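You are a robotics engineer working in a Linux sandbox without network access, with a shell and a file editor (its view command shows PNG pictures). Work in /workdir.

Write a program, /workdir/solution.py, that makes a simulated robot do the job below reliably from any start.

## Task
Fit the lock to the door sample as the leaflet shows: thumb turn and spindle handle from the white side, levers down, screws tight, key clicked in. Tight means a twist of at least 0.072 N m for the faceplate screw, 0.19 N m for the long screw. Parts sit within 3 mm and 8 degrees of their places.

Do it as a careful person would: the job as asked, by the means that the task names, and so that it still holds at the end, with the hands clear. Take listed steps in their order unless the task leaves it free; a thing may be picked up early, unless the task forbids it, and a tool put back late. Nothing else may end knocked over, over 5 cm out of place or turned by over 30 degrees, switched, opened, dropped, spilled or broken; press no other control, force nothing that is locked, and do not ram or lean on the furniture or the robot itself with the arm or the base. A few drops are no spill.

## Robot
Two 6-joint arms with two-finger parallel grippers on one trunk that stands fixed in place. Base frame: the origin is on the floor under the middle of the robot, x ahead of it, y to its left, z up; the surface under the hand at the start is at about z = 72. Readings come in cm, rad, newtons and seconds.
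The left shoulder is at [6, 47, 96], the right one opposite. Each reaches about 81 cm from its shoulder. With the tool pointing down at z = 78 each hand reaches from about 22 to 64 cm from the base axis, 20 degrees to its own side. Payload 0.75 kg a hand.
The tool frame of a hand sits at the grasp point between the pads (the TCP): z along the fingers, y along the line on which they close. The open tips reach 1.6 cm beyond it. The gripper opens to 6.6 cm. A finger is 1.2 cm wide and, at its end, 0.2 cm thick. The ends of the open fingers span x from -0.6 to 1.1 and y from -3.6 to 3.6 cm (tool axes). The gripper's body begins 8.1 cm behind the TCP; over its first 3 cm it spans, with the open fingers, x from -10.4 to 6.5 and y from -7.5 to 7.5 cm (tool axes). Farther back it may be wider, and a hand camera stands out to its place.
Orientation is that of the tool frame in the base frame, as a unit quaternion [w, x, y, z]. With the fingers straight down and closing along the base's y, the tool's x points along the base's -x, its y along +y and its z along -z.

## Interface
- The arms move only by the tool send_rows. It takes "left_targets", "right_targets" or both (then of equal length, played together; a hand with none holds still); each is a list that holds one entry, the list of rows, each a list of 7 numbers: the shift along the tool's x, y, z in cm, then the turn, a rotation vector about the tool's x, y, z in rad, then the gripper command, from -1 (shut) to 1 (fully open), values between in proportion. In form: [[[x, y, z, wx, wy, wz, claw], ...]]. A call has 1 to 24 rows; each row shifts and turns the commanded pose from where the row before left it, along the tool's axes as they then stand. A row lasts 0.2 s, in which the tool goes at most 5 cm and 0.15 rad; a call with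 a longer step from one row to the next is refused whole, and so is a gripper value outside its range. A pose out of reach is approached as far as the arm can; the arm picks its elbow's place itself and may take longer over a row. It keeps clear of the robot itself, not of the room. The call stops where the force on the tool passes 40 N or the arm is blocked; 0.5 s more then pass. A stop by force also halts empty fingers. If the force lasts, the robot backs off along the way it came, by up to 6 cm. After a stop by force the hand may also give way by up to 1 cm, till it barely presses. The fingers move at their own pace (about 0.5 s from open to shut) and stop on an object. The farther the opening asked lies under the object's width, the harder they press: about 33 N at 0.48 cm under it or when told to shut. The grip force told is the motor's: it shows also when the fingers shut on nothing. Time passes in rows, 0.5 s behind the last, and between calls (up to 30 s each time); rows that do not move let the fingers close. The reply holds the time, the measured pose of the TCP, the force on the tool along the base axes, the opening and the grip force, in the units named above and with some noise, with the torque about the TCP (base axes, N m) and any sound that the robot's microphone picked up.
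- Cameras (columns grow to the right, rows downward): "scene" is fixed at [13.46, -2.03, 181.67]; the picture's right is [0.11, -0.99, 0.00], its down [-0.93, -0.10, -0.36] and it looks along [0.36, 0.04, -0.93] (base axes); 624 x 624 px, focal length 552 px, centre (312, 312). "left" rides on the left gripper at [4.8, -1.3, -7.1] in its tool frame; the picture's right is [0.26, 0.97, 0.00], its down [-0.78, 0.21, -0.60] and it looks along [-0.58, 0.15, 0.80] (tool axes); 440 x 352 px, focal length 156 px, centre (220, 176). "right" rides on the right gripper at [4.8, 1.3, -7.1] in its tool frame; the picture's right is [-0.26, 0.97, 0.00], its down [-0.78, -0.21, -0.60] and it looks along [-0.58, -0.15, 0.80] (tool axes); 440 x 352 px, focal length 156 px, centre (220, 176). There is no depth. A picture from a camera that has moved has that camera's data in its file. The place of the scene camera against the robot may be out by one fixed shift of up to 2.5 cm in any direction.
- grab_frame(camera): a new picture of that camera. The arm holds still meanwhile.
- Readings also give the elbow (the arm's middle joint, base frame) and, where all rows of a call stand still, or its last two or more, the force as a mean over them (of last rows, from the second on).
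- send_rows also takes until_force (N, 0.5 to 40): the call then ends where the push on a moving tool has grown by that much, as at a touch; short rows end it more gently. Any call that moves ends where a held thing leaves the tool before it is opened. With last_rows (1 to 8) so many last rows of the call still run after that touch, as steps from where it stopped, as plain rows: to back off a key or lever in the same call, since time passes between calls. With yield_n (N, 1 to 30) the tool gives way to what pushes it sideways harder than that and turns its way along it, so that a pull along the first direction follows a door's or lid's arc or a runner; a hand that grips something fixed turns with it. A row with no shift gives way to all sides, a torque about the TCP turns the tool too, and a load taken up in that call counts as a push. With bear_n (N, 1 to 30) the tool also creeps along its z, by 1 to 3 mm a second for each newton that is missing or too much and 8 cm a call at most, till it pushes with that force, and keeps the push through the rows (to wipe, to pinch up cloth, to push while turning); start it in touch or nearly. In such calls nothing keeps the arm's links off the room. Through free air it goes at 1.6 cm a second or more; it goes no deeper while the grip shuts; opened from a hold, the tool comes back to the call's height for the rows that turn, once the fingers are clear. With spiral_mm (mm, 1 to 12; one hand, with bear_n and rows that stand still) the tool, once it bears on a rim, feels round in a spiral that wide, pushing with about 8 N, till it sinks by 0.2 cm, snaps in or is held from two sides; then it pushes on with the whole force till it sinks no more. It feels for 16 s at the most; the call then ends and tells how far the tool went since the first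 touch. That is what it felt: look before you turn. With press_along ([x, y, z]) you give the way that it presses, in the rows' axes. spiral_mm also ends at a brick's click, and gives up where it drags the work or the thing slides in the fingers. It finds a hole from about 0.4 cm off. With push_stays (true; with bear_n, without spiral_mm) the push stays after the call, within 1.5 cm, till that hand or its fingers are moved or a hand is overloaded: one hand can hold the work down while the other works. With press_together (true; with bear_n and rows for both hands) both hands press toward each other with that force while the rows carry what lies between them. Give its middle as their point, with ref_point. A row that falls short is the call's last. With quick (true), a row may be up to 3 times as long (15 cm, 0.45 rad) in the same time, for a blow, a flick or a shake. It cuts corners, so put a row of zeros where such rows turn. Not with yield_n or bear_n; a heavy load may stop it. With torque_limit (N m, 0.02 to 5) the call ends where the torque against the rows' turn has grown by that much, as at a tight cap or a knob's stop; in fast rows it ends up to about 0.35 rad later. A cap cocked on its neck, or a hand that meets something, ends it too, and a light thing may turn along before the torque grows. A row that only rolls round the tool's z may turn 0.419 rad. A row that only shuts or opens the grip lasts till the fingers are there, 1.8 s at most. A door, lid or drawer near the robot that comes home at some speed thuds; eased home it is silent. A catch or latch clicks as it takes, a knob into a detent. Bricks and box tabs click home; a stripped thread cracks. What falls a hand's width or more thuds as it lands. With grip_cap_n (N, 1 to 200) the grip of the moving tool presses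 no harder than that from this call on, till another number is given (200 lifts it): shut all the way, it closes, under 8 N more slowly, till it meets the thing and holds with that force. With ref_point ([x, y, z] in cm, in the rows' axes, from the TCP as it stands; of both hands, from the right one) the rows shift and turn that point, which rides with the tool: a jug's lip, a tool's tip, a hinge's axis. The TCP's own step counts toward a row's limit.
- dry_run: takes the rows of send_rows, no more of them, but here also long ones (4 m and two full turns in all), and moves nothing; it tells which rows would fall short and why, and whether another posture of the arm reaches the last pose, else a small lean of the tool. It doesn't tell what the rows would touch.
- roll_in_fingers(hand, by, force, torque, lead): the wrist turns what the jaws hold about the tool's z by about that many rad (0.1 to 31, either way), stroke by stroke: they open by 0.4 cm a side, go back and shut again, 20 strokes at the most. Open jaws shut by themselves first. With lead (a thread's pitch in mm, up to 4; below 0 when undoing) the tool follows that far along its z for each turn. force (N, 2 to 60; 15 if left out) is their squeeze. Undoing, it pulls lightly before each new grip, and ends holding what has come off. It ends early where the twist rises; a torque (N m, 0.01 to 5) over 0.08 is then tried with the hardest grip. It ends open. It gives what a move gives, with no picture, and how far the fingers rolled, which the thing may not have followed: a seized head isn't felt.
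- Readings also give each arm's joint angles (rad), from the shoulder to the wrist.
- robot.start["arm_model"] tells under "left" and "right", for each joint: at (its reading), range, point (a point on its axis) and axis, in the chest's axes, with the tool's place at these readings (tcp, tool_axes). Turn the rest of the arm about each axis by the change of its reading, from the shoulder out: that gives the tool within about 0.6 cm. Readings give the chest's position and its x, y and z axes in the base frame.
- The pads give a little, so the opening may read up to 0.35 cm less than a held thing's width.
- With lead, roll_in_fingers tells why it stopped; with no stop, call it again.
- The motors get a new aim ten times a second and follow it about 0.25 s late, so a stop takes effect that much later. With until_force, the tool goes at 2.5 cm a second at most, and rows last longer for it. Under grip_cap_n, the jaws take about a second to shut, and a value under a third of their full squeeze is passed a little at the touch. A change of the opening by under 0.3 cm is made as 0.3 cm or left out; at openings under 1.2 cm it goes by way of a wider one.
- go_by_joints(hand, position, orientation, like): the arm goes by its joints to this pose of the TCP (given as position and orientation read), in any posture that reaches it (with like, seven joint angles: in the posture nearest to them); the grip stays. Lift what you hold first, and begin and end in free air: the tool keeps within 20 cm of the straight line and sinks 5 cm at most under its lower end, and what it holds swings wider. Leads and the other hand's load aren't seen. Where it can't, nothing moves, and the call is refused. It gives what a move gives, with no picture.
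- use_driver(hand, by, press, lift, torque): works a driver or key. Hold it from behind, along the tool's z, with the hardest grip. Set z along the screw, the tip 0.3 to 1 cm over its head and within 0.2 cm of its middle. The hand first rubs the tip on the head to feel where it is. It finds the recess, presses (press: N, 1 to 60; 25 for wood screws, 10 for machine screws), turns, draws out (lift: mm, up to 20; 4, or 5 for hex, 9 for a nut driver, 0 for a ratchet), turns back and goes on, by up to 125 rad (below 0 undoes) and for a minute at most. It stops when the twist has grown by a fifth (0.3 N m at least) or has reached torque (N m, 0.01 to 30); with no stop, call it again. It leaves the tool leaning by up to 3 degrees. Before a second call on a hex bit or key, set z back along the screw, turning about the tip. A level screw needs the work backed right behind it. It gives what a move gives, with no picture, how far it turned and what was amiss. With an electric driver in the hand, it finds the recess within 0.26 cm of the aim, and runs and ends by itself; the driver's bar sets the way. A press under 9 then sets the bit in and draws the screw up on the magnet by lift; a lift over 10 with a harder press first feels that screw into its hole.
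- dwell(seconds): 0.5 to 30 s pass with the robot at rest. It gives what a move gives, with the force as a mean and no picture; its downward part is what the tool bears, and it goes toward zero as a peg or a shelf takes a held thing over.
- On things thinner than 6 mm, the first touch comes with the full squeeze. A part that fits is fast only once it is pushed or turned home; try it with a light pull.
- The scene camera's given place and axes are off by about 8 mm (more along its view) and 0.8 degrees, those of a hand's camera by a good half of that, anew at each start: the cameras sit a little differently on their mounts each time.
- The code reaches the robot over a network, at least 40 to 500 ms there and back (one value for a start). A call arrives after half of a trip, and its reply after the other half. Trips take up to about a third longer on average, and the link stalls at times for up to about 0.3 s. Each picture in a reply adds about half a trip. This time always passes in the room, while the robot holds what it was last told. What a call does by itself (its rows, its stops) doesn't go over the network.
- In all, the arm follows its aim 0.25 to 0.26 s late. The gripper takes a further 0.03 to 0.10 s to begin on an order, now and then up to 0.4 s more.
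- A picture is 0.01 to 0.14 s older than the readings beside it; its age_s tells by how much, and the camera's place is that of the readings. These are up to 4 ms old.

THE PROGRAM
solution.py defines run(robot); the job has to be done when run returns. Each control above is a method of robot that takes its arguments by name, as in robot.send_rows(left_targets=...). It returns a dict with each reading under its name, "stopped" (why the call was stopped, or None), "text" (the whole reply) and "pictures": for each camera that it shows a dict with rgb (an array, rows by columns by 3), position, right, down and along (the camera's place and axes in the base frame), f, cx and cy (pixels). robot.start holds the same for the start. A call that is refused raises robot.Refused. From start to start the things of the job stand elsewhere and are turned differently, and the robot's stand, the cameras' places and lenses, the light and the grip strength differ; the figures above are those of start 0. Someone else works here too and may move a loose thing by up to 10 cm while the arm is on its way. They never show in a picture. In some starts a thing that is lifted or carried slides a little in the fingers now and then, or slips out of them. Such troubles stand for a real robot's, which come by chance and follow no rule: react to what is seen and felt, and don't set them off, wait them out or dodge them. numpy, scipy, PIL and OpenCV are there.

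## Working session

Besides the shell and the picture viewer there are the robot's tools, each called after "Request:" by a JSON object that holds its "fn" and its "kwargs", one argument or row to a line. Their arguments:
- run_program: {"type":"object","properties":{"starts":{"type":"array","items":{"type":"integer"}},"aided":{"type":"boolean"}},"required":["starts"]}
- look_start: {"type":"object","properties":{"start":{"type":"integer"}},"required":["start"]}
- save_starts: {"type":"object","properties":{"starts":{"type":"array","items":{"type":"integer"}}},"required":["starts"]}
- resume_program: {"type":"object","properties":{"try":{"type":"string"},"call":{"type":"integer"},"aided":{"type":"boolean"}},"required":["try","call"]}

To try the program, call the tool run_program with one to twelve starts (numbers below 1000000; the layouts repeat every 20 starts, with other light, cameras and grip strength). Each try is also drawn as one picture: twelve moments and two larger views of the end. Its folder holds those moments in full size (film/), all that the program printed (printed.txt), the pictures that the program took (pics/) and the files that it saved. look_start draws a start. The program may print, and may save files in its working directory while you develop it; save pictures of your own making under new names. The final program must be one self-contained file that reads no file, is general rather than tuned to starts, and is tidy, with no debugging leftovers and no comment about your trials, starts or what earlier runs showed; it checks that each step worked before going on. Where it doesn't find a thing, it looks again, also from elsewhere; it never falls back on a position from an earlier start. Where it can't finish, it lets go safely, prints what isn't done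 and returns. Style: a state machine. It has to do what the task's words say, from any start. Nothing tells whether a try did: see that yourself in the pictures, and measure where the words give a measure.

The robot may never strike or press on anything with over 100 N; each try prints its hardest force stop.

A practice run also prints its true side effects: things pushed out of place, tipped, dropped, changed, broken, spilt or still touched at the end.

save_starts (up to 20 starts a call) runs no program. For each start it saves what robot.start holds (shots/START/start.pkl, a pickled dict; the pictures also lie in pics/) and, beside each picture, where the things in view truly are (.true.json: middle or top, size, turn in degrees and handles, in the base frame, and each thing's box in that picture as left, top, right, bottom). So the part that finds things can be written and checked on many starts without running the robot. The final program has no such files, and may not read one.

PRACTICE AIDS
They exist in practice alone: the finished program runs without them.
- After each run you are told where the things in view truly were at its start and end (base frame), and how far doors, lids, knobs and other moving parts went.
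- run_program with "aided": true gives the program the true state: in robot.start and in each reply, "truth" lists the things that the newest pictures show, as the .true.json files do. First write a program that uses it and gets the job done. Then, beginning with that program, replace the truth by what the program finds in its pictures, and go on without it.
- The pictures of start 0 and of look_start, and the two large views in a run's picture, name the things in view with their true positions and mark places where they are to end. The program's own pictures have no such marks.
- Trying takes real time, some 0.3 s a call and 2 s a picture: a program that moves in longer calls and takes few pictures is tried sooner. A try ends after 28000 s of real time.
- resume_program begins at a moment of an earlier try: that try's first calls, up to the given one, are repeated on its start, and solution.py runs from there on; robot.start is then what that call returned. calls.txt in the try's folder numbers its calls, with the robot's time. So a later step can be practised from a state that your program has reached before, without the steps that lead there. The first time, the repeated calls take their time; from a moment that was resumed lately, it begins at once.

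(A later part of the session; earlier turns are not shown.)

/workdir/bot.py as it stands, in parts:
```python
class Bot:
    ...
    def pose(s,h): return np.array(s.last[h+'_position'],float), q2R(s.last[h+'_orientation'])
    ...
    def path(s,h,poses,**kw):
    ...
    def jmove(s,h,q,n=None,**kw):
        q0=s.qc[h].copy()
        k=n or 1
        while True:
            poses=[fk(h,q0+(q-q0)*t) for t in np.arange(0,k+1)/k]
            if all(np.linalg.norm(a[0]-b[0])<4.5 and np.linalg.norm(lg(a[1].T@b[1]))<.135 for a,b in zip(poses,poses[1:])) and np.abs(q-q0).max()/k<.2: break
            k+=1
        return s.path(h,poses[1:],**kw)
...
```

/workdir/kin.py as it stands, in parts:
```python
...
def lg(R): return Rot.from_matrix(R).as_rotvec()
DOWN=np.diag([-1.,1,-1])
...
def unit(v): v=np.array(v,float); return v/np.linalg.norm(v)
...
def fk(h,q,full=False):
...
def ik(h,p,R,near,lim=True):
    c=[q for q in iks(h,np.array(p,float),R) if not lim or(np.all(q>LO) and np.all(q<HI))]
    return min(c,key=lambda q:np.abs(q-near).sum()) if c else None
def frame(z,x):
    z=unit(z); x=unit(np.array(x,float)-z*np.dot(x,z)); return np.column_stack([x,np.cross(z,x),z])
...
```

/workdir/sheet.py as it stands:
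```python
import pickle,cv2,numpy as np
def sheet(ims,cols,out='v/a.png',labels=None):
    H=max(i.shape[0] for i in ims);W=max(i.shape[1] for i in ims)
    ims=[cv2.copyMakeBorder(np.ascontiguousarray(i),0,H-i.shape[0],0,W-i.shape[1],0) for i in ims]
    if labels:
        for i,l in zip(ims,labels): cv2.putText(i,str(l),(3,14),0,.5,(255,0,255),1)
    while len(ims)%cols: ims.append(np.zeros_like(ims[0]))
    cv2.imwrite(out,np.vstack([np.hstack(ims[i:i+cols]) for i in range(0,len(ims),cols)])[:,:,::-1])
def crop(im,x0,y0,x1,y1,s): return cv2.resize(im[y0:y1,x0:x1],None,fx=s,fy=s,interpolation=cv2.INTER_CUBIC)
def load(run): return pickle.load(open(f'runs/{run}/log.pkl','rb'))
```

```bash
cd /workdir && cat > main.py <<'EOF'
def run(robot):
    b=Bot(robot); b.verbose=False; h='right'; L=[]
    def rec(tag):
        r=b.last; L.append(dict(tag=tag,qc=b.qc[h].copy(),cmd=b.cmd[h],pose=b.pose(h),q=b.q(h),F=np.r_[r[h+'_contact_force'],r[h+'_ft_torque']],t=r['clock'],stopped=r['stopped'],text=r['text']))
    def quat(R): x=Rot.from_matrix(R).as_quat(); return [float(x[3]),*map(float,x[:3])]
    def gbj(q):
        p,R=fk(h,q); p=p.round(2)
        b.last=robot.go_by_joints(hand=h,position=list(map(float,p)),orientation=quat(R),like=[float(x) for x in np.insert(q,2,0)])
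        b.cmd[h]=(p,R); b.qc[h]=q.copy(); rec('gbj')
    def still(): b.path(h,[b.cmd[h]]*3)
    def step(q,n=1): P=fk(h,q); b.path(h,[P]*n)
    try:
        qa=ik(h,[42,-18,106],frame([.6,.8,-.2],[0,0,1]),b.qc[h],False)
        gbj(qa)
        for k in range(8): still(); rec('still')
        for j in (5,4,3,0,2):
            q=b.qc[h].copy()
            for k in range(30): q[j]+=(.0005 if j==0 else .001); step(q); rec('j%d'%j)
        for k in range(30):
            p,R=b.cmd[h]; b.path(h,[(p+R[:,1]*.02,R)]); rec('y')
        # singularity crossing
        q=b.qc[h].copy(); q[4]=-.5; b.jmove(h,q); still(); rec('cross'); print(q,b.q(h),b.last['stopped'])
        q[4]=.5; q[3]-=.7; q[5]+=.3; b.jmove(h,q); still(); rec('cross'); print(q,b.q(h),b.last['stopped'])
        q[4]=0; b.jmove(h,q); still(); rec('cross'); print(q,b.q(h),b.last['stopped'])
        q[4]=.3; q[3]-=1; b.jmove(h,q); still(); rec('cross'); print(q,b.q(h),b.last['stopped'])
    finally: pickle.dump(L,open('log.pkl','wb'))
EOF
cat kin.py bot.py main.py > solution.py
```

```text
(no output)
```

Request:
{"fn": "run_program", "kwargs": {
  "starts": [0]
}}

```text
start 0: the program ran to its end; ended at 168 s after 197 calls; force stops 0; side effects: none; picture: runs/010_start0/film.png
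truly, at the start (base frame, cm): mortise lock middle [51.9, 18.2, 77.5], turned -72.0 degrees; lock cylinder middle [58.0, 41.4, 74.5], turned -154.0 degrees; spindle handle middle [43.4, 37.2, 72.9], turned 12.0 degrees; socket handle middle [35.9, -19.5, 72.9], turned 26.0 degrees; door key middle [68.4, -18.6, 74.4], turned -98.0 degrees; door sample middle [52.0, 0.0, 81.2], turned -90.0 degrees; lock holder middle [51.9, 18.2, 74.0], turned -72.0 degrees; screw stand middle [49.0, -37.5, 74.2], turned -57.0 degrees; electric cross screwdriver middle [68.3, -35.5, 87.9], turned -77.0 degrees
truly, at the end (base frame, cm): mortise lock middle [51.9, 18.2, 77.5], turned -72.0 degrees; lock cylinder middle [58.0, 41.4, 74.5], turned -154.0 degrees; spindle handle middle [43.4, 37.2, 72.9], turned 12.0 degrees; socket handle middle [35.9, -19.5, 72.9], turned 26.0 degrees; door key middle [68.4, -18.6, 74.4], turned -98.0 degrees; faceplate screw middle [46.8, -34.1, 76.8], turned -57.0 degrees; faceplate screw middle [49.0, -37.5, 76.8], turned -57.0 degrees; long screw middle [51.1, -40.8, 75.4], turned -57.0 degrees; screw stand middle [49.0, -37.5, 74.2], turned -57.0 degrees; electric cross screwdriver middle [68.3, -35.5, 87.9], turned -77.0 degrees; door sample middle [52.0, 0.0, 81.2], turned -90.0 degrees; way bar (green end pushed in: it drives in; red: o middle [67.8, -35.6, 82.8], slid to 0.5 (shut -0.5, open 0.5); lock holder middle [51.9, 18.2, 74.0], turned -72.0 degrees; tool block middle [68.4, -35.5, 75.5], turned -77.0 degrees; key rest middle [68.3, -18.7, 73.0], turned -98.0 degrees
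truly, parts that move: way bar (green end pushed in: it drives in; red: o slides from -5 (shut) to 5 (open) mm: 5 at the start, 5 to 5 on the way, 5 at the end
[ 0.498 -0.102  2.288  2.259 -0.5    0.767] [ 0.496 -0.091  2.297  2.271 -0.496  0.756] None
[ 0.498 -0.102  2.288  1.559  0.5    1.067] [ 0.496 -0.091  2.295  1.559  0.497  1.063] None
[ 0.498 -0.102  2.288  1.559  0.     1.067] [ 0.496 -0.093  2.295  1.555  0.01   1.068] None
[ 0.498 -0.102  2.288  0.559  0.3    1.067] [ 0.496 -0.091  2.297  0.571  0.309  1.056] None
```

```bash
cd /workdir && cat > t12.py <<'EOF'
from kin import *
L=pickle.load(open('runs/010_start0/log.pkl','rb')); h='right'
for tag in('still','j5','j4','j3','j0','j2','y'):
    S=[l for l in L if l['tag']==tag]; print(tag,'lag0',((S[0]['qc']-S[0]['q'])*1e3).round())
    for j in range(6): print(' q%d'%j,' '.join('%3d'%round((l['q'][j]-S[0]['q'][j])*1e3) for l in S))
    if tag in('y','j0'):
        for j in range(3): print(' p%d'%j,' '.join('%3d'%round(((l['pose'][0]-S[0]['pose'][0])@S[0]['pose'][1])[j]*100) for l in S))
EOF
python3 t12.py
```

```text
still lag0 [ -1. -24.   1.   4.   1.   7.]
 q0   0   0   0   0   0   0   0   0
 q1   0   0   0   0   0   0   0   0
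 q2   0   0   0   0   0   0   0   0
 q3   0   0   0   0   0   0   0   0
 q4   0   0   0   0   0   0   0   0
 q5   0   0   0   0   0   0   0   0
j5 lag0 [ -1. -24.   1.   4.   1.   8.]
 q0   0   0   0   0   0   0   0   0   0   0   0   0   0   0   0   0   0   0   0   0   0   0   0   0   0   0   0   0   0   0
 q1   0   0   0   0  -2  -2  -2  -2  -2  -2  -2  -2  -2  -2  -2  -2  -2  -2  -2  -2  -2  -2  -2  -2  -2  -2  -2  -2  -2  -2
 q2   0   0   0   0   4   4   4   4   4   4   4   4   4   4   4   4   4   4   4   4   4   4   4   4   4   4   4   4   4   4
 q3   0   0   0   0  11  11  11  11  11  11  11  11  11  11  11  11  -5  -7  -7  -7  -7  -7  -7  -7  -3  -1  -1  -1  -1  -1
 q4   0   0   0   0   0   0   0   0   0   0   0   0   2   2   2   2   2   2   2   2   2   2   2   2   2   2   2   2   2   2
 q5   0   0   0   0   0   4   4   4   4   4   4   4   9   9   9   9  33  33  33  33  33  33  33  33  33  33  33  33  33  33
j4 lag0 [ -2. -22.  -3.   5.  -0.   4.]
 q0   0   0   0   0   0   0   0   0   0   0   0   0  -1  -1  -1  -1  -1  -1  -1  -1   0  -1  -1  -1  -1  -1  -1  -1  -1   0
 q1   0   0   0   0   0   0   0   0   0   0   0   0   0   0   0   0   0   0   0   0   0   0   0   0   0   0   0   0  -2  -2
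 q2   0   0   0   0   0   0   0   0   0   0   0   0   0   0   0   0   0   0   0   0   0   0   0   0   0   0   0   0   0   0
 q3   0   1   1   1   1   1  19  19  19  19  19  19   0   0   0   5   7   7   7   7   8   1   1   1   1   1   1   1   5  15
 q4   0  -4  -4  -4  -4  -7   3   3   3   3   3   3   9   9   9   9  10  10  10  10  10  17  19  19  19  19  19  19  19  21
 q5   0   0   0   0   0   0  -8  -8  -8  -8  -8  -8  11   9   9   5   5   5   5   5   4   7   7   7   7   7   7   7   4  -5
j3 lag0 [ -1. -20.  -3.  -9.   8.   9.]
 q0   0   0   0   0   0   0   0   0   0   0   0   0   0   0   0   0   0   0   0  -1  -1  -1  -1  -1  -1  -1  -1  -1  -1  -1
 q1   0   0   0   0   0   0   0   0   0   0   0   0   0   0   0   0   0   0   0   0   0   0   0   0   0   0   0   0   0   0
 q2   0   0   0   0   0   0   0   0   0   0   0   0   0   0   0   0   0   0   0   0   0   0   0   0   0   0   0   0   0   0
 q3   0   0   0   0   0  -1  -1  -7  -7   0   4   4   4   4   4   4   4   4   4  -1  -1  -1  -1  -1  -1  -1  14  11  11  11
 q4   0   0   0   0   0   0   0   0   0   0   3   3   3   3   3   3   3   3   3   3   3   3   3   3   3   3   3   3   3   3
 q5   0   0   0   0   0   2   2   7   7   7   4   4   4   4   4   4   4   9   9  21  21  21  21  21  21  21  10  16  16  16
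j0 lag0 [  0. -19.  -3.  10.   5.  -7.]
 q0   0   0   0   0   0   0   0   0   5   5   7   7   5   5   5   5   5   5   7   7   8   8   8  12  12  14  14  14  15  15
 q1   0   0   0   0   0   0   0   0   0   0   0   0   0   0   0   0   0   0   0   0   0   0   0   0   0   0   0   0   0   0
 q2   0   0   0   0   0   0   0   0   0   0   0   0   0   0   0   0   0   0   0   0   0   0   0   0   0   0   0   0   0   0
 q3   0   0   0   0   0   0   0   0   5   5  10  10   5   3   3   7   3   3   5   5   5   5   5  10  10  10  10  10  17  -7
 q4   0   0   0   0   0   0   0   0  -2  -2  -3  -3   7   7   7   7   7   7   5   5   2   2   2   2   2  -2  -2  -2  -2  -2
 q5   0   0   0   0   0   0   0   0  -2  -2  -6  -6  -6  -6  -6  -7  -6  -6  -6  -6  -6  -6  -6  -9  -9  -9  -9  -9 -12   7
 p0   0   0   1   1   1   1   1   1   1   1  -1   0  11  12  12  15  11  11   9   9   5   5   5  10  10   7   7   7  10  -8
 p1   0   0   0  -1  -1  -1  -1  -1 -13 -13 -22 -21 -31 -32 -32 -30 -29 -29 -35 -35 -39 -39 -39 -46 -46 -50 -50 -50 -58 -74
 p2   0   0   0   0   0   0   0   0   9   9  10  10   7   6   6   7   6   6   9   9  15  15  15  13  13  14  14  14  18  18
j2 lag0 [ -0. -20.  -2.  17.   7. -14.]
 q0   0   0   0   0   0   0   0   0   0   0   0   0   0   0   0   0   0   0  -1  -1  -1  -1  -1  -1  -1  -1  -1  -1  -1  -1
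 q1   0   0   0   0   0   0   0   0   0   0   0   0   0   0   0   0   0   0   0   0   0   0   0   0   0   0   0   0   0   0
 q2   0   0   0   0   0   0   2   5   7   7   7   7   7   9   9   9  14  14  16  17  19  19  19  19  19  21  23  23  24  26
 q3   0   0   0   3   7   7  10  12  16  16   5   3   3   3   3   3   7   7   9  16  16  -2  -2   2   3   3   5   7   9  10
 q4   0   0   0   2   2   2   6   6   9   9   7   7   7   7   7   7   7   7   9  11  11   7   7   7   7   7   7   7   9   9
 q5   0   0   0  -4  -9  -9 -13 -16 -21 -21  -7  -7  -7  -7  -7  -7 -13 -13 -13 -19 -19   0   0  -6  -6  -6  -9 -11 -13 -16
y lag0 [ -0. -19.   1.   6.  -4.   3.]
 q0   0   0   0  -4  -4  -4  -4  -4  -4  -4  -6  -6  -7  -7  -7  -9  -9 -11 -11 -14 -14 -14 -14 -14 -16 -16 -16 -18 -18 -21
 q1   0   0   0   0   0   0   0   0   0   0   0   0   0   0   0   0   0   0   0   0   0   0   0   0   0   0   0   0   0   0
 q2   0   0   0   0   0   0   0   0   0   0   0   0   0   0   0   0   0   0   0   0   0   0   0   0   0   0   0   0   0   2
 q3   0   0   0   0   0   0  -1  -1  -1  -1  -3  -3  -5  -5  -5  -7  -7 -10 -10 -17 -24 -24 -28 -28 -28 -28 -28 -31 -31 -33
 q4   0   0   0   5   5   5   5   5   5   5   5   5   5   5   5   7   7   9   9   9   9   9   9   9   9   9   9   9   9   9
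 q5   0   0   0   0   0   0   0   0   0   0   0   0   0   0   0   2   2   3   3  14  21  21  23  23  23  23  23  24  24  26
 p0   0   0   0   6   6   6   5   5   5   5   4   4   4   4   4   4   4   4   4   1  -8  -8 -10 -10 -10 -10 -10 -13 -13 -14
 p1   0   0   0  14  14  14  13  13  13  13  17  17  22  22  22  27  27  32  32  34  31  31  33  33  40  40  40  47  47  59
 p2   0   0   0  -4  -4  -4  -4  -4  -4  -4  -6  -6  -6  -6  -6  -8  -8 -11 -11 -14 -15 -15 -16 -16 -18 -18 -18 -20 -20 -23
```

```bash
cd /workdir && cat > t12.py <<'EOF'
from kin import *
L=pickle.load(open('runs/010_start0/log.pkl','rb')); h='right'
S=[l for l in L if l['tag'] in('j5','j4','j3','j2','y','j0')]
Rs=np.array([l['cmd'][1] for l in S]); M=np.array([l['pose'][1] for l in S])
jump=np.array([0]+[np.linalg.norm(lg(b@a.T)) for a,b in zip(M,M[1:])])*1e3
reps={'rotvec':lambda R:lg(R),'quat':lambda R:Rot.from_matrix(R).as_quat(canonical=True),'mat':lambda R:R.ravel(),'matxy':lambda R:R[:,:2].ravel(),'matxz':lambda R:R[:,[0,2]].ravel(),'matyz':lambda R:R[:,1:].ravel(),'down':lambda R:lg(R@DOWN.T),'down2':lambda R:lg(DOWN.T@R)}
for e in('xyz','zyx','XYZ','ZYX','ZYZ','ZXZ','zxy','yxz','xzy','yzx'):
    reps[e]=lambda R,e=e:Rot.from_matrix(R).as_euler(e); reps[e+'d']=lambda R,e=e:Rot.from_matrix(R@DOWN.T).as_euler(e); reps[e+'D']=lambda R,e=e:Rot.from_matrix(DOWN.T@R).as_euler(e)
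out=[]
for n,f in reps.items():
    V=np.array([f(R) for R in Rs])
    for st in(.01,.005,.02,np.pi/180,np.pi/360):
        c=np.r_[0,np.linalg.norm(np.diff(np.round(V/st),axis=0),axis=1)]
        out.append((np.corrcoef(c,jump)[0,1],n,st))
for o in sorted(out)[::-1][:6]: print(o)
print(jump.round().astype(int))
EOF
python3 t12.py 2>&1 | tail -20
```

```text
(np.float64(0.16413390267595918), 'matxy', 0.008726646259971648)
(np.float64(0.15926418769572703), 'yzxd', 0.01)
(np.float64(0.15926418769572703), 'yzxD', 0.01)
(np.float64(0.1356207792752228), 'xzyd', 0.008726646259971648)
(np.float64(0.1356207792752228), 'xzyD', 0.008726646259971648)
(np.float64(0.1356207792752228), 'xzy', 0.008726646259971648)
[ 0  0  0  0  9  5  0  0  0  0  0  0  5  0  0  0 14  3  0  0  0  0  0  0  4  0  0  0  0  0  0  3  0  0  0  5 13  3  0  0  0  0 12  2  0  3  0  0  0  0  4  9  2  2  0  0
  0  0  4  7  0  0  0  0  0  2  0  5  0  7  2  0  0  0  0  0  0  5  0  7  0  0  0  0  0  0 12  5  0  0  0  0  0  0  0  0  0  0  3  2  3  0 10  2  0  3  3  0  2  0  3  0
  0  3  0  3  0  0  2 10  2  0  0  3  3  0  2  2  3  0  7  0  0  3  0  0  3  0  3  3  2 12  4  3  3  2  0  2  3  2  2  0  0  3  0  0  3  0  0  0  4  3  1  1  0  0  0  0
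  0  5  5  0  3  0  0  0  0  0  0  3]
```

```bash
cd /workdir && cat >> t12.py <<'EOF'
out=[]
j2=np.maximum(jump+np.r_[jump[1:],0]*(np.r_[jump[1:],0]<jump)-3,0)
for n,f in reps.items():
    V=np.array([f(R) for R in Rs])
    for st in(.01,.005,.02,np.pi/180,np.pi/360,.002,1/127,1/255):
        ph=np.zeros(V.shape[1])
        def sc(ph): return np.corrcoef(np.r_[0,np.linalg.norm(np.diff(np.round(V/st+ph),axis=0),axis=1)],j2)[0,1]
        for it in range(2):
            for k in range(len(ph)):
                g=np.linspace(-.5,.5,41); ph[k]=g[np.argmax([sc(np.where(np.arange(len(ph))==k,x,ph)) for x in g])]
        out.append((sc(ph),n,st,ph))
for o in sorted(out,key=lambda o:-o[0])[:8]: print(o)
EOF
python3 t12.py 2>&1 | tail -8
```

```text
(np.float64(0.6304315276094892), 'matxz', 0.02, array([ 0.45 , -0.225,  0.15 , -0.05 ,  0.45 , -0.475]))
(np.float64(0.6187924493224661), 'mat', 0.02, array([ 0.45 , -0.4  , -0.225, -0.075,  0.275,  0.1  ,  0.45 , -0.5  , -0.475]))
(np.float64(0.5904610403051227), 'mat', 0.017453292519943295, array([-0.45 ,  0.4  , -0.4  , -0.25 ,  0.025,  0.175,  0.175,  0.2  ,  0.475]))
(np.float64(0.5709927342324955), 'mat', 0.01, array([ 0.4  ,  0.375,  0.225, -0.225, -0.425,  0.075,  0.4  , -0.475, -0.45 ]))
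(np.float64(0.5626713044329543), 'matxy', 0.01, array([ 0.4  ,  0.375, -0.225,  0.25 ,  0.4  , -0.475]))
(np.float64(0.5550251638512512), 'matyz', 0.017453292519943295, array([-0.275, -0.4  ,  0.025,  0.175,  0.2  , -0.175]))
(np.float64(0.5494755526880977), 'matyz', 0.02, array([-0.4  , -0.225, -0.45 , -0.05 , -0.275, -0.275]))
(np.float64(0.5347875144601313), 'matxy', 0.02, array([ 0.45 , -0.4  , -0.425,  0.375,  0.45 , -0.5  ]))
```

```bash
cd /workdir && cat > t12.py <<'EOF'
from kin import *
L=pickle.load(open('runs/010_start0/log.pkl','rb')); h='right'
for tag in('j5','j4','j2'):
    S=[l for l in L if l['tag']==tag]; print(tag)
    E=np.array([lg(l['pose'][1]@l['cmd'][1].T) for l in S])*1e3; M=np.array([lg(l['pose'][1]@S[0]['pose'][1].T) for l in S])*1e3
    P=np.array([l['pose'][0]-l['cmd'][0] for l in S])*100
    for j in range(3): print(' w%d'%j,' '.join('%3d'%round(x) for x in M[:,j]))
    for j in range(3): print(' e%d'%j,' '.join('%3d'%round(x) for x in E[:,j]))
    for j in range(3): print(' p%d'%j,' '.join('%3d'%round(x) for x in P[:,j]))
EOF
python3 t12.py
```

```text
j5
 w0   0   0   0   0   7  10  10  10  10  10  10  10  13  13  13  13  16  15  15  15  15  15  15  15  19  19  19  19  19  19
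 w1   0   0   0   0   5   8   8   8   8   8   8   8  11  11  11  11  24  23  23  23  23  23  23  23  25  25  25  25  25  25
 w2   0   0   0   0  -4  -6  -6  -6  -6  -6  -6  -6  -5  -5  -5  -5  -2  -4  -4  -4  -4  -4  -4  -4  -6  -6  -6  -6  -6  -6
 e0 -20 -20 -21 -22 -15 -13 -13 -14 -15 -15 -16 -16 -14 -14 -15 -16 -13 -15 -15 -16 -16 -17 -18 -18 -15 -16 -16 -17 -17 -18
 e1  14  13  13  12  16  18  17  16  16  15  14  13  16  15  14  14  26  24  23  23  22  21  20  19  20  20  19  18  17  17
 e2   5   5   6   6   2   0   0   0   1   1   1   1   3   3   3   4   7   5   5   5   5   6   6   6   5   5   5   5   5   6
 p0   7   7   7   7   9   8   8   8   8   8   8   8   7   7   7   7  -3  -3  -3  -3  -3  -3  -3  -3   0   0   0   0   0   0
 p1  18  18  18  18   9  10  10  10  10  10  10  10  11  11  11  11  15  15  15  15  15  15  15  15  13  13  13  13  13  13
 p2 -111 -111 -111 -111 -107 -106 -106 -106 -106 -106 -106 -106 -104 -104 -104 -104 -115 -115 -115 -115 -115 -115 -115 -115 -113 -113 -113 -113 -113 -113
j4
 w0   0   1   1   1   1  -2  11  13  13  13  13  13  13  12  12  14  14  14  14  14  18  20  19  20  20  20  20  20  21  26
 w1   0   2   2   2   2   2  -1  -2  -2  -2  -2  -2   5   5   5   4   4   4   4   4   3   1   0   1   1   1   1   1  -2  -6
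 w2   0  -2  -2  -2  -2  -6  -6  -8  -8  -8  -8  -8   2   3   3   1   1   1   1   1   1  10   9  10  10  10  10  10   7   4
 e0 -19 -19 -20 -20 -21 -24 -12 -11 -11 -12 -13 -13 -14 -15 -16 -15 -16 -16 -17 -18 -15 -13 -15 -15 -15 -16 -17 -17 -17 -13
 e1  17  19  19  20  20  21  18  17  18  18  19  19  26  26  26  26  26  27  27  27  26  25  24  25  26  26  26  27  24  21
 e2   5   2   2   1   0  -5  -5  -7  -8  -9  -9 -10  -1   0  -1  -3  -4  -5  -5  -6  -7   2   0   0   0  -1  -2  -2  -5 -10
 p0   1   6   8   8  10  13  17  17  18  19  20  20   6   6   7  12  15  16  17  18  18   7   8  10  10  11  12  13  14  19
 p1  12   8   7   6   5   0   5   4   3   2   1   0   4   3   2  -1   0  -1  -2  -3   0   5   3   2   1   0  -1  -2  -3  -5
 p2 -114 -116 -117 -119 -120 -124 -101 -104 -105 -107 -108 -110 -117 -118 -120 -116 -118 -119 -121 -122 -122 -117 -119 -119 -121 -122 -123 -125 -114 -106
j2
 w0   0   0   0   2   2   2   3   2   3   3   3   3   3   0   0   0  -2  -2  -4  -2  -1  -3  -4  -4  -5  -6  -6  -7  -8  -8
 w1   0   0   0   0  -4  -4  -5  -4  -5  -5   2   2   2   3   3   3   5   5   6   4   5  14  14  11  13  13  13  14  12  14
 w2   0   0   0   2   1   1   0   1   3   3   4   4   4   5   5   5   4   4   2   1   2   7   3   2   2   4   4   4   2   3
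 e0 -20 -19 -19 -16 -16 -15 -14 -14 -13 -12 -12 -12 -11 -13 -12 -12 -14 -14 -15 -12 -10 -13 -12 -12 -13 -13 -13 -13 -13 -14
 e1  25  24  23  22  18  17  15  15  13  12  18  17  16  17  16  15  16  16  15  12  12  21  20  16  18  16  15  16  13  13
 e2   3   3   3   5   3   3   3   3   5   5   6   6   6   8   8   8   6   7   5   3   4  10   6   5   5   6   6   7   5   6
 p0   2   3   5   7  10  11  10   9   6   8   2   3   4   1   3   4   5   6   6   8   7  -1   0   5   6   6   6   7   4   3
 p1   7   8   9  10  10  11  14  11  13  13  16  16  17  17  18  19  14  15   9   8   9  12  13  13  13  13  11  10  10  11
 p2 -116 -113 -108 -100 -94 -91 -86 -94 -90 -85 -90 -87 -83 -87 -83 -80 -88 -84 -91 -89 -85 -99 -94 -87 -87 -85 -84 -85 -86 -85
```

```bash
cd /workdir && cat > t12.py <<'EOF'
from kin import *
L=pickle.load(open('runs/010_start0/log.pkl','rb')); h='right'
S=[l for l in L if l['tag'] in('j5','j4','j3','j2','y','j0')]
Rs=np.array([l['cmd'][1] for l in S]); M=np.array([l['pose'][1] for l in S])
dW=np.array([[0,0,0]]+[lg(b@a.T) for a,b in zip(M,M[1:])]); dW2=dW+np.r_[dW[1:],[[0,0,0]]]*.5
C=np.cumsum([[0,0,0]]+[lg(b@a.T) for a,b in zip(Rs,Rs[1:])],0)
# search direction, period, phase: jumps along a fixed axis
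rng=np.random.default_rng(0); out=[]
for d in list(np.eye(3))+[unit(rng.normal(size=3)) for _ in range(400)]:
    x=C@d; y=dW2@d; y=y-np.r_[0,np.diff(x)]*1.5
    for st in np.arange(.006,.0205,.001):
        ph=np.linspace(0,1,20,endpoint=False)[:,None]; c=np.diff(np.round(x/st+ph),axis=1,prepend=np.round(ph)); c=c*st-np.r_[0,np.diff(x)]
        r=(c@y)/np.linalg.norm(c,axis=1)/np.linalg.norm(y); out.append((r.max(),d,st,ph[r.argmax(),0]))
for o in sorted(out,key=lambda o:-o[0])[:10]: print(o)
for k in range(3): print(max(out[k*15:k*15+15],key=lambda o:o[0]))
print(Rs[0])
EOF
python3 t12.py
```

```text
(np.float64(0.5199192893370008), array([ 0.286,  0.924, -0.255]), np.float64(0.018000000000000002), np.float64(0.7000000000000001))
(np.float64(0.5167837045631153), array([ 0.658, -0.207,  0.724]), np.float64(0.014), np.float64(0.9))
(np.float64(0.49732682128927597), array([ 0.079, -0.728, -0.681]), np.float64(0.015000000000000001), np.float64(0.9))
(np.float64(0.48274296032123537), array([-0.955,  0.164, -0.247]), np.float64(0.02), np.float64(0.35000000000000003))
(np.float64(0.4742386657639879), array([ 0.543, -0.441,  0.714]), np.float64(0.015000000000000001), np.float64(0.4))
(np.float64(0.47097768127519773), array([-0.112, -0.387, -0.915]), np.float64(0.015000000000000001), np.float64(0.30000000000000004))
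(np.float64(0.45785963781603173), array([-0.878, -0.083, -0.471]), np.float64(0.012), np.float64(0.15000000000000002))
(np.float64(0.45403022518674496), array([-0.502, -0.72 , -0.479]), np.float64(0.015000000000000001), np.float64(0.30000000000000004))
(np.float64(0.4539886165264078), array([0.242, 0.38 , 0.893]), np.float64(0.019000000000000003), np.float64(0.7000000000000001))
(np.float64(0.4528258126762743), array([0.199, 0.153, 0.968]), np.float64(0.017), np.float64(0.9))
(np.float64(0.4013988499607439), array([1., 0., 0.]), np.float64(0.015000000000000001), np.float64(0.05))
(np.float64(0.2781546948720564), array([0., 1., 0.]), np.float64(0.01), np.float64(0.2))
(np.float64(0.2909924069631202), array([0., 0., 1.]), np.float64(0.009000000000000001), np.float64(0.2))
[[ 0.118  0.8    0.588]
 [ 0.156 -0.6    0.784]
 [ 0.981 -0.001 -0.196]]
```

```bash
cd /workdir && python3 -c "
from dev import *
for r in ('008_start0','008_start11','008_start18'):
    T=load(r)['pics'][-1]['T']
    for n,t in T.items(): print(r[4:],n[:30],{k:v for k,v in t.items() if k not in('name','box')})
" | cut -c1-220 | head -48; python3 -c "
import pickle
s=pickle.load(open('/workdir/shots/3/start.pkl','rb'))
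for c,p in s['pictures'].items(): print(c,{k:v for k,v in p.items() if k!='rgb'})
print(s['left_position'],s['left_orientation'],s.keys())
"
```

```text
start0 mortise lock {'centre': [51.9, 18.2, 77.5], 'size': [2.2, 23.0, 9.5], 'yaw': -72.0, 'tilt': 0, 'foot_top_z': [72.8, 82.3]}
start0 lock cylinder {'centre': [58.0, 41.4, 74.5], 'size': [2.5, 4.0, 9.0], 'yaw': -154.0, 'tilt': 90, 'foot_top_z': [73.2, 75.8]}
start0 spindle handle {'centre': [43.4, 37.2, 72.9], 'size': [11.8, 1.9, 13.2], 'yaw': 12.0, 'tilt': 90, 'foot_top_z': [72.0, 73.9]}
start0 socket handle {'centre': [35.9, -19.5, 72.9], 'size': [11.8, 1.9, 5.6], 'yaw': 26.0, 'tilt': 90, 'foot_top_z': [72.0, 73.9]}
start0 door key {'centre': [68.2, -18.5, 74.4], 'size': [0.8, 2.5, 5.5], 'yaw': -86.0, 'tilt': 90, 'foot_top_z': [74.0, 74.8]}
start0 door sample {'centre': [52.0, 0.0, 81.2], 'size': [17.0, 29.0, 18.5], 'yaw': -90.0, 'tilt': 0, 'foot_top_z': [72.0, 90.5]}
start0 lock holder {'centre': [51.9, 18.2, 74.0], 'size': [6.0, 10.0, 4.0], 'yaw': -72.0, 'tilt': 0, 'foot_top_z': [72.0, 76.0]}
start0 screw stand {'centre': [49.0, -37.5, 74.2], 'size': [12.0, 4.0, 4.5], 'yaw': -57.0, 'tilt': 0, 'foot_top_z': [72.0, 76.5]}
start0 electric cross screwdriver {'centre': [68.3, -35.5, 87.9], 'size': [4.2, 4.2, 13.4], 'yaw': -77.0, 'tilt': 0, 'foot_top_z': [81.2, 94.6]}
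start0 cylinder rest {'centre': [58.5, 40.4, 73.0], 'size': [8.0, 6.0, 2.0], 'yaw': -87.0, 'tilt': 0, 'foot_top_z': [72.0, 74.0]}
start0 way bar (green end pushed in:  {'centre': [67.8, -35.6, 82.8], 'moves': 'slides', 'axis': [-0.97, -0.23, -0.01], 'now': 0.5, 'shut_open': [-0.5, 0.5]}
start0 leaflet {'centre': [80.3, 26.9, 85.3], 'size': [42.0, 19.3, 26.5], 'yaw': -96.0, 'tilt': 0, 'foot_top_z': [72.0, 98.5]}
start0 tool block {'centre': [68.4, -35.5, 75.5], 'size': [10.5, 7.0, 7.0], 'yaw': -77.0, 'tilt': 0, 'foot_top_z': [72.0, 79.0]}
start0 key rest {'centre': [68.3, -18.7, 73.0], 'size': [5.0, 4.0, 2.0], 'yaw': -98.0, 'tilt': 0, 'foot_top_z': [72.0, 74.0]}
start0 tape measure {'centre': [87.0, -27.0, 75.3], 'size': [7.2, 3.2, 6.7], 'yaw': -70.0, 'tilt': 1, 'foot_top_z': [72.0, 78.7]}
start0 faceplate screw {'centre': [49.0, -37.5, 76.8], 'size': [0.9, 0.9, 2.4], 'yaw': -57.0, 'tilt': 0, 'foot_top_z': [75.6, 78.0]}
start0 pencil {'centre': [85.0, -46.0, 72.4], 'size': [17.2, 0.8, 0.8], 'yaw': -80.0, 'tilt': 0, 'foot_top_z': [72.0, 72.8]}
start0 long screw {'centre': [51.1, -40.8, 75.4], 'size': [0.9, 0.9, 5.8], 'yaw': -57.0, 'tilt': 0, 'foot_top_z': [72.5, 78.3]}
start0 electric cross screwdriver sha {'centre': [68.3, -35.5, 77.5], 'moves': 'turns', 'axis': [-0.01, 0.0, 1.0], 'pivot': [68.4, -35.5, 72.6], 'now': -0.0, 'shut_open': [0.0, 360.0]}
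start11 mortise lock {'centre': [42.3, 16.6, 77.5], 'size': [2.2, 23.0, 9.5], 'yaw': -102.0, 'tilt': 0, 'foot_top_z': [72.8, 82.3]}
start11 lock cylinder {'centre': [54.2, 43.0, 74.5], 'size': [2.5, 4.0, 9.0], 'yaw': -178.0, 'tilt': 90, 'foot_top_z': [73.2, 75.8]}
start11 spindle handle {'centre': [41.7, 34.7, 72.9], 'size': [11.8, 1.9, 13.2], 'yaw': 2.0, 'tilt': 90, 'foot_top_z': [72.0, 73.9]}
start11 socket handle {'centre': [47.4, -21.6, 72.9], 'size': [11.8, 1.9, 5.6], 'yaw': 7.0, 'tilt': 90, 'foot_top_z': [72.0, 73.9]}
start11 door key {'centre': [67.6, -18.3, 74.4], 'size': [0.8, 2.5, 5.5], 'yaw': -93.0, 'tilt': 90, 'foot_top_z': [74.0, 74.8]}
start11 lock holder {'centre': [42.3, 16.6, 74.0], 'size': [6.0, 10.0, 4.0], 'yaw': -102.0, 'tilt': 0, 'foot_top_z': [72.0, 76.0]}
start11 door sample {'centre': [52.0, 0.0, 81.2], 'size': [17.0, 29.0, 18.5], 'yaw': -90.0, 'tilt': 0, 'foot_top_z': [72.0, 90.5]}
start11 screw stand {'centre': [46.3, -38.5, 74.2], 'size': [12.0, 4.0, 4.5], 'yaw': -94.0, 'tilt': 0, 'foot_top_z': [72.0, 76.5]}
start11 cylinder rest {'centre': [54.2, 42.0, 73.0], 'size': [8.0, 6.0, 2.0], 'yaw': -111.0, 'tilt': 0, 'foot_top_z': [72.0, 74.0]}
start11 electric cross screwdriver {'centre': [67.1, -33.2, 87.9], 'size': [4.2, 4.2, 13.4], 'yaw': -109.0, 'tilt': 0, 'foot_top_z': [81.2, 94.6]}
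start11 way bar (green end pushed in:  {'centre': [66.7, -33.1, 82.8], 'moves': 'slides', 'axis': [-0.94, 0.33, -0.01], 'now': 0.5, 'shut_open': [-0.5, 0.5]}
start11 leaflet {'centre': [73.1, 35.9, 85.3], 'size': [42.0, 19.3, 26.5], 'yaw': -82.0, 'tilt': 0, 'foot_top_z': [72.0, 98.5]}
start11 tool block {'centre': [67.2, -33.2, 75.5], 'size': [10.5, 7.0, 7.0], 'yaw': -109.0, 'tilt': 0, 'foot_top_z': [72.0, 79.0]}
start11 key rest {'centre': [67.5, -18.4, 73.0], 'size': [5.0, 4.0, 2.0], 'yaw': -93.0, 'tilt': 0, 'foot_top_z': [72.0, 74.0]}
start11 faceplate screw {'centre': [46.3, -38.5, 76.8], 'size': [0.9, 0.9, 2.4], 'yaw': -94.0, 'tilt': 0, 'foot_top_z': [75.6, 78.0]}
start11 long screw {'centre': [46.0, -42.5, 75.4], 'size': [0.9, 0.9, 5.8], 'yaw': -94.0, 'tilt': 0, 'foot_top_z': [72.5, 78.3]}
start11 tape measure {'centre': [87.0, -27.0, 75.3], 'size': [7.2, 3.2, 6.7], 'yaw': -70.0, 'tilt': 1, 'foot_top_z': [72.0, 78.7]}
start11 pencil {'centre': [85.0, -46.0, 72.4], 'size': [17.2, 0.8, 0.8], 'yaw': -80.0, 'tilt': 0, 'foot_top_z': [72.0, 72.8]}
start11 electric cross screwdriver sha {'centre': [67.2, -33.2, 77.5], 'moves': 'turns', 'axis': [-0.01, 0.0, 1.0], 'pivot': [67.2, -33.2, 72.6], 'now': -0.0, 'shut_open': [0.0, 360.0]}
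start18 mortise lock {'centre': [53.5, 9.0, 77.5], 'size': [2.2, 23.0, 9.5], 'yaw': -85.0, 'tilt': 0, 'foot_top_z': [72.8, 82.3]}
start18 lock cylinder {'centre': [55.5, 34.9, 74.5], 'size': [2.5, 4.0, 9.0], 'yaw': -111.0, 'tilt': 90, 'foot_top_z': [73.2, 75.8]}
start18 spindle handle {'centre': [41.2, 26.5, 72.9], 'size': [11.8, 1.9, 13.2], 'yaw': 11.0, 'tilt': 90, 'foot_top_z': [72.0, 73.9]}
start18 socket handle {'centre': [44.7, -22.6, 72.9], 'size': [11.8, 1.9, 5.6], 'yaw': 20.0, 'tilt': 90, 'foot_top_z': [72.0, 73.9]}
start18 door key {'centre': [58.0, -18.4, 74.4], 'size': [0.8, 2.5, 5.5], 'yaw': -99.0, 'tilt': 90, 'foot_top_z': [74.0, 74.8]}
start18 faceplate screw {'centre': [45.2, -35.8, 76.8], 'size': [0.9, 0.9, 2.4], 'yaw': -103.0, 'tilt': 0, 'foot_top_z': [75.6, 78.0]}
start18 long screw {'centre': [44.3, -39.7, 75.4], 'size': [0.9, 0.9, 5.8], 'yaw': -103.0, 'tilt': 0, 'foot_top_z': [72.5, 78.3]}
start18 lock holder {'centre': [53.5, 9.0, 74.0], 'size': [6.0, 10.0, 4.0], 'yaw': -85.0, 'tilt': 0, 'foot_top_z': [72.0, 76.0]}
start18 door sample {'centre': [57.0, -5.0, 81.2], 'size': [17.0, 29.0, 18.5], 'yaw': -90.0, 'tilt': 0, 'foot_top_z': [72.0, 90.5]}
start18 cylinder rest {'centre': [55.8, 33.9, 73.0], 'size': [8.0, 6.0, 2.0], 'yaw': -98.0, 'tilt': 0, 'foot_top_z': [72.0, 74.0]}
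scene {'position': array([  8.35, -42.07, 167.26]), 'right': array([ 0.8277, -0.5612,  0.    ]), 'down': array([-0.4582, -0.6757, -0.5775]), 'along': array([ 0.3241,  0.478 , -0.8164]), 'f': 658.7, 'cx': 312.0, 'cy': 312.0, 'age_s': 0.062}
right {'position': array([ 28.46, -10.13, 112.  ]), 'right': array([ 0.2512,  0.9678, -0.0153]), 'down': array([ 0.7812, -0.1934,  0.5937]), 'along': array([ 0.5715, -0.1611, -0.8045]), 'f': 156.0, 'cx': 220.0, 'cy': 176.0, 'age_s': 0.028}
left {'position': array([ 26.25,  15.54, 118.55]), 'right': array([-0.2519,  0.9676,  0.0147]), 'down': array([0.7833, 0.1949, 0.5902]), 'along': array([ 0.5683,  0.1603, -0.8072]), 'f': 156.0, 'cx': 220.0, 'cy': 176.0, 'age_s': 0.033}
[30.93, 17.01, 111.47] [-0.006, 0.002, 1.0, 0.006] dict_keys(['stopped', 'text', 'clock', 'left_position', 'left_orientation', 'left_contact_force', 'left_ft_torque', 'left_grip_width', 'left_grip_force', 'left_joint angles', 'left_elbow', 'right_position', 'right_orientation', 'right_contact_force', 'right_ft_torque', 'right_grip_width', 'right_grip_force', 'right_joint angles', 'right_elbow', 'chest position', 'chest axes', 'pictures', 'arm_model'])
```

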